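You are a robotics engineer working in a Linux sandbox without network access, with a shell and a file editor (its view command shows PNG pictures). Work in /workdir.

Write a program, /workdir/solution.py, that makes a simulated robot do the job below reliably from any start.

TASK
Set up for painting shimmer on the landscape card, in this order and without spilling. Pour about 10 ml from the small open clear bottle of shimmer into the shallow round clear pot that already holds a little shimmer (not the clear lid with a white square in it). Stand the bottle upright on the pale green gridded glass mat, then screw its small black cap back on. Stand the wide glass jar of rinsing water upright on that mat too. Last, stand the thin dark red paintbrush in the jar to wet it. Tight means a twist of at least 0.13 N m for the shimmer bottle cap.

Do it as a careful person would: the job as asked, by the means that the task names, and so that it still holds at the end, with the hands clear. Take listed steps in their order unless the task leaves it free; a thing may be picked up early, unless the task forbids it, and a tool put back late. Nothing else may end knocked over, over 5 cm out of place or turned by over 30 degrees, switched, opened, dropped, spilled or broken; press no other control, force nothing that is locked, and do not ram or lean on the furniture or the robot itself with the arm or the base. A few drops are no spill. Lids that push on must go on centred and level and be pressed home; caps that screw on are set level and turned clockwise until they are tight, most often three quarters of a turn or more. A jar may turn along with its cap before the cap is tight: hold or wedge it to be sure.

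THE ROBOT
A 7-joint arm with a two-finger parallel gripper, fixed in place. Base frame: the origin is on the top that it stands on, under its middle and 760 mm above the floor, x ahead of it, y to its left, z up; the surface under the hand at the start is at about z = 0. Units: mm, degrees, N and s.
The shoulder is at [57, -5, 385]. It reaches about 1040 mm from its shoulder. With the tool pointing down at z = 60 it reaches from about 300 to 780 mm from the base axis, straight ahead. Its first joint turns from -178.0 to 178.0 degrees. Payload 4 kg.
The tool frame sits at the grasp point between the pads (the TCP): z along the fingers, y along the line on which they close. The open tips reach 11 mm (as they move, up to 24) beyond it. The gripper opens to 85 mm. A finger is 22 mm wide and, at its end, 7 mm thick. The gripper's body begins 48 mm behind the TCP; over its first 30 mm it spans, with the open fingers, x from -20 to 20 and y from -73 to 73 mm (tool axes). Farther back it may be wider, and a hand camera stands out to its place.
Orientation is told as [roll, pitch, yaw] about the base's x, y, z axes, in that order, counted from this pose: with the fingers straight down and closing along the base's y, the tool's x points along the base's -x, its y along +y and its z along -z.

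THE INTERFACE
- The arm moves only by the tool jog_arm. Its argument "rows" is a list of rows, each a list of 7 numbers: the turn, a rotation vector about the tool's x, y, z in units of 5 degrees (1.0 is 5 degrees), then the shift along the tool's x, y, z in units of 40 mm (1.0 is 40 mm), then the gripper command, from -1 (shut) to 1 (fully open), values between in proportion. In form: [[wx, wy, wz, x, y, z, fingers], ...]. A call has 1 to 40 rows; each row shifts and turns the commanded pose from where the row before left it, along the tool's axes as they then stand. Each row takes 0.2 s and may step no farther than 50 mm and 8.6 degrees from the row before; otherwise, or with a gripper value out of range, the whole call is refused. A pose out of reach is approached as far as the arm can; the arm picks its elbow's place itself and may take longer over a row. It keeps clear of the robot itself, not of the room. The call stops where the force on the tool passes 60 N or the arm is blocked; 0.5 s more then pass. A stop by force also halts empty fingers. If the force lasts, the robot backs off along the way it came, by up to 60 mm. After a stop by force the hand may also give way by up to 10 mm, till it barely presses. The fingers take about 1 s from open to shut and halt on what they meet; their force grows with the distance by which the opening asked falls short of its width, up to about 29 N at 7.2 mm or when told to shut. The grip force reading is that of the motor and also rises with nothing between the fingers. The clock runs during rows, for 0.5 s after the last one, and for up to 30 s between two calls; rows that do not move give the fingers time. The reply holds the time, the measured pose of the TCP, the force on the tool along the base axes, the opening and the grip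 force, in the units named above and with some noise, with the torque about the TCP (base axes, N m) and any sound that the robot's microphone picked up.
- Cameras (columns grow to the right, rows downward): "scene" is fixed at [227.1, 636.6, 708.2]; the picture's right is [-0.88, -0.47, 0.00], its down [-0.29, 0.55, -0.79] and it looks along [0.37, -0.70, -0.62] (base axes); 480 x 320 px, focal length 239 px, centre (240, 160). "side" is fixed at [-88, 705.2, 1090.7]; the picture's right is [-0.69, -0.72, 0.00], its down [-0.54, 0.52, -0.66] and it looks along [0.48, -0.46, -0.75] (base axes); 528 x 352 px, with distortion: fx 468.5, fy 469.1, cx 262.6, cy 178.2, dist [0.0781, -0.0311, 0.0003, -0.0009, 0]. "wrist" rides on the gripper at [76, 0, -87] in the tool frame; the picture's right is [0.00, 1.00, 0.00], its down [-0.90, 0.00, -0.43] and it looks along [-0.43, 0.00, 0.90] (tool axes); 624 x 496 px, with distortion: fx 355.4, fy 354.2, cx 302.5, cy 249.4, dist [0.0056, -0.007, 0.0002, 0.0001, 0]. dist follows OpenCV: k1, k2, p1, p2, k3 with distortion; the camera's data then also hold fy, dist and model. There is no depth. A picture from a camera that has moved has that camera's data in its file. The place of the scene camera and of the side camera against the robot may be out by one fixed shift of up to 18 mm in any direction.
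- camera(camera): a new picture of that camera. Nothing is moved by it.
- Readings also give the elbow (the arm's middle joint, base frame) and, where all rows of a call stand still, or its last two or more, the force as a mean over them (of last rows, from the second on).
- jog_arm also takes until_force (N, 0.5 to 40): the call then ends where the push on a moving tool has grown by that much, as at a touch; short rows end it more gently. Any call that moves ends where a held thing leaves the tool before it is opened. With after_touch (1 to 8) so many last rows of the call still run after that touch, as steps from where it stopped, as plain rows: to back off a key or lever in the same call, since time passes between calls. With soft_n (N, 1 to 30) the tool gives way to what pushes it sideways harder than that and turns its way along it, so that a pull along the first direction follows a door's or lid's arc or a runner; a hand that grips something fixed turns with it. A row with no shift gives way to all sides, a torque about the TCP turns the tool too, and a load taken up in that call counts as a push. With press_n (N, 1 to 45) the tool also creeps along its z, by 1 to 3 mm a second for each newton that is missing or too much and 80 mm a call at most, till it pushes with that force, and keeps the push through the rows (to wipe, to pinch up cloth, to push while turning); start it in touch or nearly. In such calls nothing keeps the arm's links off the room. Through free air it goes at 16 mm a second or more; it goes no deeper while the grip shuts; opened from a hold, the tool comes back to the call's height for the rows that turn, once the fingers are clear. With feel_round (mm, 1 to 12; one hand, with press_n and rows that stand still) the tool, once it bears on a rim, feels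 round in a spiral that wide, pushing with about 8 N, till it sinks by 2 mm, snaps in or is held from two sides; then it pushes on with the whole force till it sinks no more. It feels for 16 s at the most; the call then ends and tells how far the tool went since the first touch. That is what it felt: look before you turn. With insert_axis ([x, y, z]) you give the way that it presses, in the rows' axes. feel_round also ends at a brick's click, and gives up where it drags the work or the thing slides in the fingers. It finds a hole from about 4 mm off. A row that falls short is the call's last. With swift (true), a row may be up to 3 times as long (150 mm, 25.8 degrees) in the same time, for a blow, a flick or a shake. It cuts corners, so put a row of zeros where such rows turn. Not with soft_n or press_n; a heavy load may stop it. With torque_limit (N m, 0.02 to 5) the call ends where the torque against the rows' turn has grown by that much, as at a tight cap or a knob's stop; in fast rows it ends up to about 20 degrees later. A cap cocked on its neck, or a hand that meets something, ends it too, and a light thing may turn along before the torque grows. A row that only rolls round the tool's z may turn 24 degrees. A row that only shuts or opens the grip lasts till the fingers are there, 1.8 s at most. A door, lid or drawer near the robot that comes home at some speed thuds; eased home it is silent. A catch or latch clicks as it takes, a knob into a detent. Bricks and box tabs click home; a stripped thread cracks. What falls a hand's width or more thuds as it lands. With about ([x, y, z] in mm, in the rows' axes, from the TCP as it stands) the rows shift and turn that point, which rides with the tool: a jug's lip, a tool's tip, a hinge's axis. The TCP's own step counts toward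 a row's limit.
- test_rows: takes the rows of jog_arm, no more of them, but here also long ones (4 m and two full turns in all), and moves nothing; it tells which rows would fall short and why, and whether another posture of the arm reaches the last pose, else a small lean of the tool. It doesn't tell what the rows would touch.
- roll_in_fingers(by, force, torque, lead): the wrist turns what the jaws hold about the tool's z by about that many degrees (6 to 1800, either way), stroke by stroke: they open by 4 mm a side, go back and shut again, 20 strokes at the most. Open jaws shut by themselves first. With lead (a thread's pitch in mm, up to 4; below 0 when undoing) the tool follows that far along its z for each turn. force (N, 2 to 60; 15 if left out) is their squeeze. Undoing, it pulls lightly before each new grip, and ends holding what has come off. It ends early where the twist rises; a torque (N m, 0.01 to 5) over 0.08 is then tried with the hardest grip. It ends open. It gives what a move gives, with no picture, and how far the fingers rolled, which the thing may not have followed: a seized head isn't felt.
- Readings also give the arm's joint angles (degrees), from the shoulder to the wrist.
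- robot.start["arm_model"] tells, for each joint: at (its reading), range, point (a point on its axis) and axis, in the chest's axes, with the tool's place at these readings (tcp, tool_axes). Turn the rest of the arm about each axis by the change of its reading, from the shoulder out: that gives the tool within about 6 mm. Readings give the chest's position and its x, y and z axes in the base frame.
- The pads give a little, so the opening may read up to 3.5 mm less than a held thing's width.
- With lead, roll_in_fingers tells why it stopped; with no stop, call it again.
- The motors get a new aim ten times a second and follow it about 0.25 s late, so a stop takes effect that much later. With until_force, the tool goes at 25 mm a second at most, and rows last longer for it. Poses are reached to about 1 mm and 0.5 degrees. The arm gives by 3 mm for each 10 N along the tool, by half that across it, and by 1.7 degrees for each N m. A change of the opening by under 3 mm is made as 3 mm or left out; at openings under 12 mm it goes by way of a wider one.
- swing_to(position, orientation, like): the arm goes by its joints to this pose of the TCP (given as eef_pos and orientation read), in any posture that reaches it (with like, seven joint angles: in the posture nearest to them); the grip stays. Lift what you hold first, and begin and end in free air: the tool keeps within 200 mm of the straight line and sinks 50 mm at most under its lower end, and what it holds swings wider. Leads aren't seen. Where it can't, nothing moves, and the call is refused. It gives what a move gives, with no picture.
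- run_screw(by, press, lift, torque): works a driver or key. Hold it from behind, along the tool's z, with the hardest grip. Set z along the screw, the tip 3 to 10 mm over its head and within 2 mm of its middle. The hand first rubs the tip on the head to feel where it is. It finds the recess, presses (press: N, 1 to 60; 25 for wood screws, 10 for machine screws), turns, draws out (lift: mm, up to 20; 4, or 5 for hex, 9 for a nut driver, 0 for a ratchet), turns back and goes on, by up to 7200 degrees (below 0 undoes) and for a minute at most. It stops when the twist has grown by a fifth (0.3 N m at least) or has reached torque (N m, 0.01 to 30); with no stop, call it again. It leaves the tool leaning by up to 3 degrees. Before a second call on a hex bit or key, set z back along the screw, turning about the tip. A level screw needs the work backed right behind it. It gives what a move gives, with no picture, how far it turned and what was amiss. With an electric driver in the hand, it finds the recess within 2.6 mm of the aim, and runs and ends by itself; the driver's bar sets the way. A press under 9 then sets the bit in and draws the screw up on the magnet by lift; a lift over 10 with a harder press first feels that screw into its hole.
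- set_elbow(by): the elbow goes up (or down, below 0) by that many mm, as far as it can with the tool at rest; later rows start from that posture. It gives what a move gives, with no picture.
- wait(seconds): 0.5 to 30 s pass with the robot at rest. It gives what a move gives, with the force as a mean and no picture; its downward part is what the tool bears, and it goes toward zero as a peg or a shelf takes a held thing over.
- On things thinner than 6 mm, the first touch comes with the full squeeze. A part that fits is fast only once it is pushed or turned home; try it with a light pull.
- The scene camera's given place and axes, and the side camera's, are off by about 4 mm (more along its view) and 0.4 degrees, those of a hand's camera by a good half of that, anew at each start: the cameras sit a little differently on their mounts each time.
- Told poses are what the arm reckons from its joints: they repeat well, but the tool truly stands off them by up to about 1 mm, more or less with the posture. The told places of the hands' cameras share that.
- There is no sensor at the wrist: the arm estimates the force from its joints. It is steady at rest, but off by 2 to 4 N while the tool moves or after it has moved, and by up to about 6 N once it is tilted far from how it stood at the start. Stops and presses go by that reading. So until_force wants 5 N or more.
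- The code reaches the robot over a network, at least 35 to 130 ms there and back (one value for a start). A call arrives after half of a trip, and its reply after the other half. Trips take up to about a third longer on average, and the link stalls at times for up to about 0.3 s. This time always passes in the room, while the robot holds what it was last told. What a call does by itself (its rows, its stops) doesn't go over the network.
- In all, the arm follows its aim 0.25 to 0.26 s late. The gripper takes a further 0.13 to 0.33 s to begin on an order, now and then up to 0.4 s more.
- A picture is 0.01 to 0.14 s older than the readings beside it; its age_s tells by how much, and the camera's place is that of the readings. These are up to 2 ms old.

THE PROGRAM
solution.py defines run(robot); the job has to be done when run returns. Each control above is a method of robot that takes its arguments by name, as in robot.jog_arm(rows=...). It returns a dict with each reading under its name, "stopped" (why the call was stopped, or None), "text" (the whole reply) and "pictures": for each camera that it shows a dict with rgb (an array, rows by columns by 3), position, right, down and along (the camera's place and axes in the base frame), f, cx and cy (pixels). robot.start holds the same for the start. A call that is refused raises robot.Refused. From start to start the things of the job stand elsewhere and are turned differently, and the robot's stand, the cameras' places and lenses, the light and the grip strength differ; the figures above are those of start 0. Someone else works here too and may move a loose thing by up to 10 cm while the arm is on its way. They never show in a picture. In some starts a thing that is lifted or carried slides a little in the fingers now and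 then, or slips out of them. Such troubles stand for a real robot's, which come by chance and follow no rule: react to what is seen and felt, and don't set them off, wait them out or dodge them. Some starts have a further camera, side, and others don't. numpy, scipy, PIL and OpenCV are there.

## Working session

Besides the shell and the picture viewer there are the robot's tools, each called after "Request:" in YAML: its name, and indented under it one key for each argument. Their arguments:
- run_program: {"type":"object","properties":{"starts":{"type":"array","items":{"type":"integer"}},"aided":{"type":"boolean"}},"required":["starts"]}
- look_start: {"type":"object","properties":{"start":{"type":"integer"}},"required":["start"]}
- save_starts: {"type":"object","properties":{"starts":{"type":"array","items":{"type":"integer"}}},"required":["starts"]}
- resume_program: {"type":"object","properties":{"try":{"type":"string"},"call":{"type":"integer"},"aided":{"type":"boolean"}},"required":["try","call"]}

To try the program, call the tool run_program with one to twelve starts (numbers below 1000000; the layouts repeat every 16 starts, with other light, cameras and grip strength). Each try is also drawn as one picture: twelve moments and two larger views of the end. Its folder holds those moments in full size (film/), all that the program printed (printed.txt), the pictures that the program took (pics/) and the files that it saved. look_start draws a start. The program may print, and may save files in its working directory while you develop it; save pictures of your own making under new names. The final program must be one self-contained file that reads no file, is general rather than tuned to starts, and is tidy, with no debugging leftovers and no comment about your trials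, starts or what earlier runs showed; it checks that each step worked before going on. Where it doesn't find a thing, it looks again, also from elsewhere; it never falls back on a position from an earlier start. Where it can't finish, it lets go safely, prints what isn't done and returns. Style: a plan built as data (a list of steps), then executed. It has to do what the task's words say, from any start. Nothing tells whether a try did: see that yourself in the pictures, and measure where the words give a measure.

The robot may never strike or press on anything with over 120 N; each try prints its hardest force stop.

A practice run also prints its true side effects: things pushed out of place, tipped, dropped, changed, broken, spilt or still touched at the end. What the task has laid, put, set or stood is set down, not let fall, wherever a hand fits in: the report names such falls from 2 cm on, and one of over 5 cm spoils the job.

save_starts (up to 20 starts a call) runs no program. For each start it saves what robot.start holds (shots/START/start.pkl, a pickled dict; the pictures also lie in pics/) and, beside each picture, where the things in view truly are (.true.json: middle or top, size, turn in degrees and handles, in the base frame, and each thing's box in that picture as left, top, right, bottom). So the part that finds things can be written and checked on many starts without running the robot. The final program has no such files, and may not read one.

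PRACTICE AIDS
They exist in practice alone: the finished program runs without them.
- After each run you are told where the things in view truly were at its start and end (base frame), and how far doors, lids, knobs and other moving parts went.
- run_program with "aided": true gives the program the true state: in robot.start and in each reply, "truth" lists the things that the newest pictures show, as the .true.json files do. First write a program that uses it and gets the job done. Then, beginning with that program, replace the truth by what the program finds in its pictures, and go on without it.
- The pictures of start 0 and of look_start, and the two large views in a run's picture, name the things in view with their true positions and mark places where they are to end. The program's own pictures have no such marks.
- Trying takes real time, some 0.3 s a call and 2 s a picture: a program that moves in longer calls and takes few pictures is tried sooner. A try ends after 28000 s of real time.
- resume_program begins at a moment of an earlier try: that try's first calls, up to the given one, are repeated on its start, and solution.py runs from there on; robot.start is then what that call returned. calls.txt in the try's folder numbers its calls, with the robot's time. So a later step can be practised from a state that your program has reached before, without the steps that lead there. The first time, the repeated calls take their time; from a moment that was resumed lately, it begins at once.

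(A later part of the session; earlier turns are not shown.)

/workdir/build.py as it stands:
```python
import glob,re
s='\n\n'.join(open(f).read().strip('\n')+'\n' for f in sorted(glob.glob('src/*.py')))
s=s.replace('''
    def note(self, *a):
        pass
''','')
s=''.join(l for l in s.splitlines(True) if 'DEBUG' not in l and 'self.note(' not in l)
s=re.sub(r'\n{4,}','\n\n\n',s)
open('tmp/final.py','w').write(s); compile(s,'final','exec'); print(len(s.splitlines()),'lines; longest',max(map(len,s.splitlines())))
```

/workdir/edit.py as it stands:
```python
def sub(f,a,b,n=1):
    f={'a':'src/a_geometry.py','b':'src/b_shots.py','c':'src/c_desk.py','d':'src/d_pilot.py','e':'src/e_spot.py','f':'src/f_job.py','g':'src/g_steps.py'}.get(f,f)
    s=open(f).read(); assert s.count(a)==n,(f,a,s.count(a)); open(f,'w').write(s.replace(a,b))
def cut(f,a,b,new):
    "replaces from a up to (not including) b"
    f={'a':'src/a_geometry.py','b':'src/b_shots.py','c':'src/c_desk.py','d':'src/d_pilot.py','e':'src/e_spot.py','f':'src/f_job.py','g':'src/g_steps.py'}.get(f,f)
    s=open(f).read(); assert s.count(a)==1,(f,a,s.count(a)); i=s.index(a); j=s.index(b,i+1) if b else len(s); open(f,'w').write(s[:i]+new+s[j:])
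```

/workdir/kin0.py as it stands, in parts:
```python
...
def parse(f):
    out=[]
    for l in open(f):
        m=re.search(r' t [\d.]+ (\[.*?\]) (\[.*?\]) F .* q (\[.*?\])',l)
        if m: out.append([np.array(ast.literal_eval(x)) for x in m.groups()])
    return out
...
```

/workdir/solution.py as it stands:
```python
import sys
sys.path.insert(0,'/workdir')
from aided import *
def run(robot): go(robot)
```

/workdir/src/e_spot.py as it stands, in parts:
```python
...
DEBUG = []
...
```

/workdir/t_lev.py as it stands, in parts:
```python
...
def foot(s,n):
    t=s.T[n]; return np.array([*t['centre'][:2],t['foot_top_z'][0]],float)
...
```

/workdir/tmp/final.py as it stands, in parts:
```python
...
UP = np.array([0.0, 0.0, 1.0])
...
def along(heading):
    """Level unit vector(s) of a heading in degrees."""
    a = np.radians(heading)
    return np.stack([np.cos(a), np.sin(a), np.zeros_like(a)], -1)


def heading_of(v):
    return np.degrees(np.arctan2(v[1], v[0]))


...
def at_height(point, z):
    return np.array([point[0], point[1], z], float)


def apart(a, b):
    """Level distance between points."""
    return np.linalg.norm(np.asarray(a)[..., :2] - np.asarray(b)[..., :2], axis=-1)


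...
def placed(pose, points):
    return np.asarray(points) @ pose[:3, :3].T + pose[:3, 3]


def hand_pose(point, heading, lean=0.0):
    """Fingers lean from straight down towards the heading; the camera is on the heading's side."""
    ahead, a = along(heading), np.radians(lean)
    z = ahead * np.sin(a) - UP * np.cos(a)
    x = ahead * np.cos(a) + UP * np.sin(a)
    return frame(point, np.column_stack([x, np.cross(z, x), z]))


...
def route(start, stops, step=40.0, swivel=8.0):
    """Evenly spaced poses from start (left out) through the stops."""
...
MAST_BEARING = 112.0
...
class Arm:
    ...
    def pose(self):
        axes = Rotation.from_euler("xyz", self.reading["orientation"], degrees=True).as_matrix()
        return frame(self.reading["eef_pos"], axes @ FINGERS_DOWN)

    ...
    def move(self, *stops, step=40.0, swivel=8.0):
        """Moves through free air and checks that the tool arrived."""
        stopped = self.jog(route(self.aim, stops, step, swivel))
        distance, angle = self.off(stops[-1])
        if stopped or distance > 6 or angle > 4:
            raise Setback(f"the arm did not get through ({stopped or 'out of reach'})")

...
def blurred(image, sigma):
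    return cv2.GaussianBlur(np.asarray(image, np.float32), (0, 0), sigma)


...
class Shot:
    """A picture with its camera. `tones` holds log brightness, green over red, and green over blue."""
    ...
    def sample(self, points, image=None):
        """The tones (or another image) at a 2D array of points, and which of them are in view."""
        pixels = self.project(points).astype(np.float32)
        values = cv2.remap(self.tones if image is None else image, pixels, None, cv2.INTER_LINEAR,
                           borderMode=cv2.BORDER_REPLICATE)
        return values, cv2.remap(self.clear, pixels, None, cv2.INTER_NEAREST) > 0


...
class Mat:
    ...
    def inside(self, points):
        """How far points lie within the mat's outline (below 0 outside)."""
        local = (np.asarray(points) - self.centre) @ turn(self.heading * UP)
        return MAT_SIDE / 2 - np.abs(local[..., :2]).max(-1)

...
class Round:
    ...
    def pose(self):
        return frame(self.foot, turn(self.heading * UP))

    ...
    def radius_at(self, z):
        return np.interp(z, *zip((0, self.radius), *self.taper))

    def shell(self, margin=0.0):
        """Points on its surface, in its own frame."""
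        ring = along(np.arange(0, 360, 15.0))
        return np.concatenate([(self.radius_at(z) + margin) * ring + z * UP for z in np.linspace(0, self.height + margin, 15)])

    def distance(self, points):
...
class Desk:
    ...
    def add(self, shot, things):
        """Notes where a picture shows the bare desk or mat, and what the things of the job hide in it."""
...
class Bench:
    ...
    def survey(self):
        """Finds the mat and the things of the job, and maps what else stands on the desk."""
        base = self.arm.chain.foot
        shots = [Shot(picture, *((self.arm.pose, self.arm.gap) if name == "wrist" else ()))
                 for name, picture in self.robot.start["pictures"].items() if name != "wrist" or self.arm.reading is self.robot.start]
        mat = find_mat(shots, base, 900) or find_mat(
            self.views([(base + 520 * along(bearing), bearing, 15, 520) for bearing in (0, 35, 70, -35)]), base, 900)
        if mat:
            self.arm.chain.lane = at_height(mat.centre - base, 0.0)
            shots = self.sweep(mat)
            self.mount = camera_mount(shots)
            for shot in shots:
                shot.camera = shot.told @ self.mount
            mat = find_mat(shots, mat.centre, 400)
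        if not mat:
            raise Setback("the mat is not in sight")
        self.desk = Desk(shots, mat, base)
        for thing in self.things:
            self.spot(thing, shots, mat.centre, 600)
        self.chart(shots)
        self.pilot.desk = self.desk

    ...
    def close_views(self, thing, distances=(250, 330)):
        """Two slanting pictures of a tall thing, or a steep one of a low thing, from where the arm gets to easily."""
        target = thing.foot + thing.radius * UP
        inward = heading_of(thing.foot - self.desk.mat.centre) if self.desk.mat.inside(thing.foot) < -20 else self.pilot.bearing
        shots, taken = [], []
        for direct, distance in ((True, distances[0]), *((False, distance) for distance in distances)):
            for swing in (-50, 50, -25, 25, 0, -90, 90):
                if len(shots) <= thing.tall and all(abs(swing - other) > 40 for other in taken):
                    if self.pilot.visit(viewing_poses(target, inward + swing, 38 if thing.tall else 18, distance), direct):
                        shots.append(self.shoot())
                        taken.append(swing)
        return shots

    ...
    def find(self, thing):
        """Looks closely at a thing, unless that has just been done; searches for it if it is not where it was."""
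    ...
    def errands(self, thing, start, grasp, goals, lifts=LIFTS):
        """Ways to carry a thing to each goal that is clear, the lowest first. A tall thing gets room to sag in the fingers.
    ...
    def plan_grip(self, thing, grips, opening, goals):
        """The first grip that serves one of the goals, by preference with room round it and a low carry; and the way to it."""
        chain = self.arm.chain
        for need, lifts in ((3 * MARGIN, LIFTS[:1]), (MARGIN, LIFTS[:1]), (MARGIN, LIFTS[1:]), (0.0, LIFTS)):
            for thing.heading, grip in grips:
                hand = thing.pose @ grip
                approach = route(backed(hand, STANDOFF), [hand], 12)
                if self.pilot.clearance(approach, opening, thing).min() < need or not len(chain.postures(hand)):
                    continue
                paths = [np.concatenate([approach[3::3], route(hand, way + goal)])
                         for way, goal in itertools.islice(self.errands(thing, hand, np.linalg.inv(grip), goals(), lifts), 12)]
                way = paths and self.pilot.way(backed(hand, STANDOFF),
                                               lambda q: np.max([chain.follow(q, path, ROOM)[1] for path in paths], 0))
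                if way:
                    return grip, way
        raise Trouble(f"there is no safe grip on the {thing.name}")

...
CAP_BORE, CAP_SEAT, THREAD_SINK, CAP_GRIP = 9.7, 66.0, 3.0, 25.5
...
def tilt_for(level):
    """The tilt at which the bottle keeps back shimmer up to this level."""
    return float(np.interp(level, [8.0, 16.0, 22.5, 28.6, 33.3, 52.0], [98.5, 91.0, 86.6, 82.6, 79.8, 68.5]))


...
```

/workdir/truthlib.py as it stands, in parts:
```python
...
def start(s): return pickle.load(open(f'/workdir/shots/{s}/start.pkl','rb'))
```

```bash
cd /workdir && cat > t_dose.py <<'E'
import glob,re,numpy as np
R=[]
for d in sorted(glob.glob('runs/0[23]*_start*')):
    try: s=open(d+'/log.txt').read()
    except: continue
    ev=re.findall(r'NOTE (level|tilt) ([\d.]+) (?:poured )?([-\d.]+)|\'seconds\': ([\d.]+)\}',s)
    l0=None;t=None;k=0;w=0
    for kind,a,b,sec in ev:
        if sec and t and not w: w=float(sec)
        elif kind=='level':
            if t and l0: R.append((int(d[5:8]),int(d.split('start')[1]),k,l0,t,float(a),w)); k+=1
            l0=float(a); t=None; w=0
        elif kind=='tilt': t=float(b)
R=np.array(R); np.save('tmp/dose.npy',R)
for run in np.unique(R[:,0]):
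    r=R[(R[:,0]==run)&(R[:,2]==0)]
    if len(r)>3:
        p=np.polyfit(r[:,4]-82.5,r[:,5],1); print(int(run),len(r),'wait',set(r[:,6]),'slope,at82.5',p.round(2),'sd',np.std(r[:,5]-np.polyval(p,r[:,4]-82.5)).round(2),'tilts',r[:,4].min(),r[:,4].max())
r=R[(R[:,2]==0)&(R[:,0]>=25)]
p=np.polyfit(r[:,4]-82.5,r[:,5],1); print(len(r),p,np.std(r[:,5]-np.polyval(p,r[:,4]-82.5)))
for lo in np.arange(77,88,1.0):
    q=r[(r[:,4]>=lo)&(r[:,4]<lo+1)]
    if len(q): print(lo,len(q),q[:,4].mean().round(2),q[:,5].mean().round(2),q[:,5].std().round(2),'L0',q[:,3].mean().round(1))
E
python t_dose.py
```

```text
25 11 wait {np.float64(20.0)} slope,at82.5 [-1.34 29.44] sd 1.5 tilts 78.9 85.4
29 11 wait {np.float64(10.0)} slope,at82.5 [-1.57 29.28] sd 0.61 tilts 78.8 85.4
30 12 wait {np.float64(10.0)} slope,at82.5 [-1.5  28.72] sd 0.99 tilts 79.5 86.3
32 6 wait {np.float64(10.0)} slope,at82.5 [-0.97 29.12] sd 0.7 tilts 78.8 82.9
34 12 wait {np.float64(10.0)} slope,at82.5 [-1.36 28.81] sd 0.95 tilts 79.3 85.2
52 [-1.42737011 28.98732829] 1.1380652205593464
78.0 3 78.83 33.87 1.22 L0 45.7
79.0 9 79.47 33.58 1.11 L0 44.7
80.0 4 80.6 31.89 0.48 L0 42.6
81.0 1 81.7 28.58 0.0 L0 41.0
82.0 9 82.79 28.66 1.04 L0 38.9
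83.0 9 83.49 27.3 0.88 L0 38.0
84.0 5 84.44 25.34 1.21 L0 36.2
85.0 9 85.31 25.77 1.21 L0 34.6
86.0 3 86.23 23.16 1.2 L0 34.3
```

```bash
cd /workdir && python - <<'E'
from edit import *
sub('g',"[98.5, 91.0, 86.6, 82.6, 79.8, 68.5]","[98.5, 91.2, 86.8, 82.7, 79.5, 68.2]")
E
python build.py && python - <<'E'
import ast,re,collections
s=open('/workdir/tmp/final.py').read(); t=ast.parse(s)
defs=set()
for n in ast.walk(t):
    if isinstance(n,(ast.FunctionDef,ast.ClassDef)): defs.add(n.name)
    if isinstance(n,ast.Name) and isinstance(n.ctx,ast.Store) and n.id.isupper(): defs.add(n.id)
    if isinstance(n,ast.Attribute) and isinstance(n.ctx,ast.Store): defs.add(n.attr)
uses=collections.Counter([n.id for n in ast.walk(t) if isinstance(n,ast.Name) and isinstance(n.ctx,ast.Load)]+[n.attr for n in ast.walk(t) if isinstance(n,ast.Attribute) and isinstance(n.ctx,ast.Load)])
print('unused',[d for d in defs if not uses[d]])
for f in ast.walk(t):
    if isinstance(f,ast.FunctionDef):
        st={n.id for n in ast.walk(f) if isinstance(n,ast.Name) and isinstance(n.ctx,ast.Store)}|{a.arg for a in f.args.args}
        ld={n.id for n in ast.walk(f) if isinstance(n,ast.Name) and isinstance(n.ctx,ast.Load)}
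        u=st-ld-{'_','self'}
        if u: print(f.name,u)
print([ (i+1,len(l)) for i,l in enumerate(s.splitlines()) if len(l)>130])
print(re.findall(r'.*(?:open\(|truth|pickle|DEBUG|note\(|trial|start \d).*',s))
E
```

```text
1686 lines; longest 141
unused []
[(209, 131), (528, 135), (656, 131), (800, 138), (982, 131), (1017, 131), (1087, 141), (1095, 134)]
[]
```

```bash
cd /workdir && awk 'length>126 {print FILENAME":"FNR": "$0}' src/*.py | grep -v "DEBUG\|self.note"
```

```text
src/a_geometry.py:198:         mast = np.minimum(MAST_BEARING - heading_of((points[:, 5] - self.foot).T), q[:, 1] - np.interp(q[:, 0], [60, 88], [2, 11]))
src/a_geometry.py:214:         q[:, 6] += np.degrees(np.arctan2((np.cross(spin[:, :, 0], pose[:3, 0]) * axes[:, 6]).sum(1), spin[:, :, 0] @ pose[:3, 0]))
src/b_shots.py:180:         slope = ndimage.gaussian_filter1d(cv2.remap(image, lines, None, cv2.INTER_LINEAR, borderMode=cv2.BORDER_REPLICATE), 6, order=1)
src/c_desk.py:37:         return np.concatenate([(self.radius_at(z) + margin) * ring + z * UP for z in np.linspace(0, self.height + margin, 15)])
src/c_desk.py:118:         kinds = [(bare + 2 * ndimage.binary_erosion(hidden & ~fringe, disc(1))).astype(np.uint8) for _, bare, hidden in self.views]
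src/e_spot.py:14:     """`face` is the inner radius, outer radius and height of a ring that shows `tone`, counted from the desk's, give or take `spread`."""
src/e_spot.py:190:     return np.average(heights, weights=(np.abs(heights - heights[peaks][0]) < 2.5) * np.maximum(total - 0.7 * total[peaks][0], 0))
src/e_spot.py:199:         tones, _ = shot.sample(placed(shot.tool @ grasp, mouth.reshape(-1, 3) + slides[:, None]), blurred(shot.tones[..., 0], 0.8))
src/e_spot.py:232:     headings, leans = (grid.ravel() for grid in np.meshgrid(np.arange(0.0, 360.0, 3.0), np.radians(np.arange(24.0, 46.0, 2.0))))
src/e_spot.py:235:     red = [shot.sample(lines, cv2.erode(blurred(shot.tones[..., 1], 1.0), disc(3)))[0] < desk.desk_tone[1] - 0.3 for shot in shots]
src/f_job.py:15:     return [(outward + swing, backed(hand_pose(height * UP, 180.0 * (lean < 0), lean), short)) for swing, (_, lean) in choices]
src/f_job.py:67:         over = [(mat.centre, bearing + swing, slant, distance) for swing, slant, distance in ((-110, 20, 400), (0, 15, 300), (110, 20, 400))]
src/f_job.py:75:                  for name, picture in self.robot.start["pictures"].items() if name != "wrist" or self.arm.reading is self.robot.start]
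src/f_job.py:114:         inward = heading_of(thing.foot - self.desk.mat.centre) if self.desk.mat.inside(thing.foot) < -20 else self.pilot.bearing
src/f_job.py:195:         """The first grip that serves one of the goals, by preference with room round it and a low carry; and the way to it."""
src/f_job.py:204:                          for way, goal in itertools.islice(self.errands(thing, hand, np.linalg.inv(grip), goals(), lifts), 12)]
src/g_steps.py:22:     under = pot.foot[2] + np.interp(apart(shell, pot.foot) - pot.radius, [8, 20], [pot.height, np.interp(tilt, [0, 55], [16, 4])])
src/g_steps.py:184:             arm.move(hand_pose(at_height(cap.foot, bottle.foot[2] + CAP_SEAT + CAP_GRIP), heading_of(arm.aim[:3, 0])), step=15)
```

```bash
cd /workdir && python - <<'E'
from edit import *
sub('a',"""        mast = np.minimum(MAST_BEARING - heading_of((points[:, 5] - self.foot).T), q[:, 1] - np.interp(q[:, 0], [60, 88], [2, 11]))
""","""        bearing = heading_of((points[:, 5] - self.foot).T)
        mast = np.minimum(MAST_BEARING - bearing, q[:, 1] - np.interp(q[:, 0], [60, 88], [2, 11]))
""")
sub('a',"""        q[:, 6] += np.degrees(np.arctan2((np.cross(spin[:, :, 0], pose[:3, 0]) * axes[:, 6]).sum(1), spin[:, :, 0] @ pose[:3, 0]))
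""","""        have, want = spin[:, :, 0], pose[:3, 0]
        q[:, 6] += np.degrees(np.arctan2((np.cross(have, want) * axes[:, 6]).sum(1), have @ want))
""")
sub('b',"""        slope = ndimage.gaussian_filter1d(cv2.remap(image, lines, None, cv2.INTER_LINEAR, borderMode=cv2.BORDER_REPLICATE), 6, order=1)
""","""        cuts = cv2.remap(image, lines, None, cv2.INTER_LINEAR, borderMode=cv2.BORDER_REPLICATE)
        slope = ndimage.gaussian_filter1d(cuts, 6, order=1)
""")
sub('c',"""        ring = along(np.arange(0, 360, 15.0))
        return np.concatenate([(self.radius_at(z) + margin) * ring + z * UP for z in np.linspace(0, self.height + margin, 15)])
""","""        ring, heights = along(np.arange(0, 360, 15.0)), np.linspace(0, self.height + margin, 15)
        return np.concatenate([(self.radius_at(z) + margin) * ring + z * UP for z in heights])
""")
sub('c',""".astype(np.uint8) for _, bare, hidden in self.views]
        levels""",""".astype(np.uint8)
                 for _, bare, hidden in self.views]
        levels""")
sub('e','''    """`face` is the inner radius, outer radius and height of a ring that shows `tone`, counted from the desk's, give or take `spread`."""
''','''    """How a round thing shows in pictures; `least` is the weakest match that counts as a find.

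    `face` is the inner radius, outer radius and height of a ring whose tone is the desk's plus `tone`, give or take `spread`.
    """
''')
sub('e',"""    return np.average(heights, weights=(np.abs(heights - heights[peaks][0]) < 2.5) * np.maximum(total - 0.7 * total[peaks][0], 0))
""","""    near = np.abs(heights - heights[peaks][0]) < 2.5
    return np.average(heights, weights=near * np.maximum(total - 0.7 * total[peaks][0], 0))
""")
sub('e',"""        tones, _ = shot.sample(placed(shot.tool @ grasp, mouth.reshape(-1, 3) + slides[:, None]), blurred(shot.tones[..., 0], 0.8))
""","""        points = placed(shot.tool @ grasp, mouth.reshape(-1, 3) + slides[:, None])
        tones, _ = shot.sample(points, blurred(shot.tones[..., 0], 0.8))
""")
sub('e',"""    headings, leans = (grid.ravel() for grid in np.meshgrid(np.arange(0.0, 360.0, 3.0), np.radians(np.arange(24.0, 46.0, 2.0))))
""","""    headings, leans = map(np.ravel, np.meshgrid(np.arange(0.0, 360.0, 3.0), np.radians(np.arange(24.0, 46.0, 2.0))))
""")
sub('e',"""< desk.desk_tone[1] - 0.3 for shot in shots]""","""< desk.desk_tone[1] - 0.3
           for shot in shots]""")
sub('f',"""lean), short)) for swing, (_, lean) in choices]""","""lean), short))
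            for swing, (_, lean) in choices]""")
sub('f',"""slant, distance) for swing, slant, distance in ((-110""","""slant, distance)
                for swing, slant, distance in ((-110""")
sub('f',"""        shots = [Shot(picture, *((self.arm.pose, self.arm.gap) if name == "wrist" else ()))
                 for name, picture in self.robot.start["pictures"].items() if name != "wrist" or self.arm.reading is self.robot.start]
""","""        pictures = self.robot.start["pictures"]
        shots = [Shot(picture) for name, picture in pictures.items() if name != "wrist"]
        if "wrist" in pictures and self.arm.reading is self.robot.start:
            shots.append(Shot(pictures["wrist"], self.arm.pose, self.arm.gap))
""")
sub('f',"""        target = thing.foot + thing.radius * UP
        inward = heading_of(thing.foot - self.desk.mat.centre) if self.desk.mat.inside(thing.foot) < -20 else self.pilot.bearing
""","""        target, mat = thing.foot + thing.radius * UP, self.desk.mat
        inward = heading_of(thing.foot - mat.centre) if mat.inside(thing.foot) < -20 else self.pilot.bearing
""")
sub('f','''"""The first grip that serves one of the goals, by preference with room round it and a low carry; and the way to it."""''','''"""The first grip that serves a goal, by preference with room round it and a low carry; and the way to it."""''')
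sub('f',"""                paths = [np.concatenate([approach[3::3], route(hand, way + goal)])
                         for way, goal in itertools.islice(self.errands(thing, hand, np.linalg.inv(grip), goals(), lifts), 12)]
""","""                errands = itertools.islice(self.errands(thing, hand, np.linalg.inv(grip), goals(), lifts), 12)
                paths = [np.concatenate([approach[3::3], route(hand, way + goal)]) for way, goal in errands]
""")
sub('g',"""    under = pot.foot[2] + np.interp(apart(shell, pot.foot) - pot.radius, [8, 20], [pot.height, np.interp(tilt, [0, 55], [16, 4])])
""","""    beside = np.interp(tilt, [0, 55], [16, 4])
    under = pot.foot[2] + np.interp(apart(shell, pot.foot) - pot.radius, [8, 20], [pot.height, beside])
""")
sub('g',"""            arm.move(hand_pose(at_height(cap.foot, bottle.foot[2] + CAP_SEAT + CAP_GRIP), heading_of(arm.aim[:3, 0])), step=15)
""","""            height = bottle.foot[2] + CAP_SEAT + CAP_GRIP
            arm.move(hand_pose(at_height(cap.foot, height), heading_of(arm.aim[:3, 0])), step=15)
""")
E
python build.py && cp tmp/final.py solution.py && cp tmp/final.py old/final_035.py && cp -r src old/src_035 && python -c "import solution; print('ok')"
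```

```text
1702 lines; longest 126
ok
```

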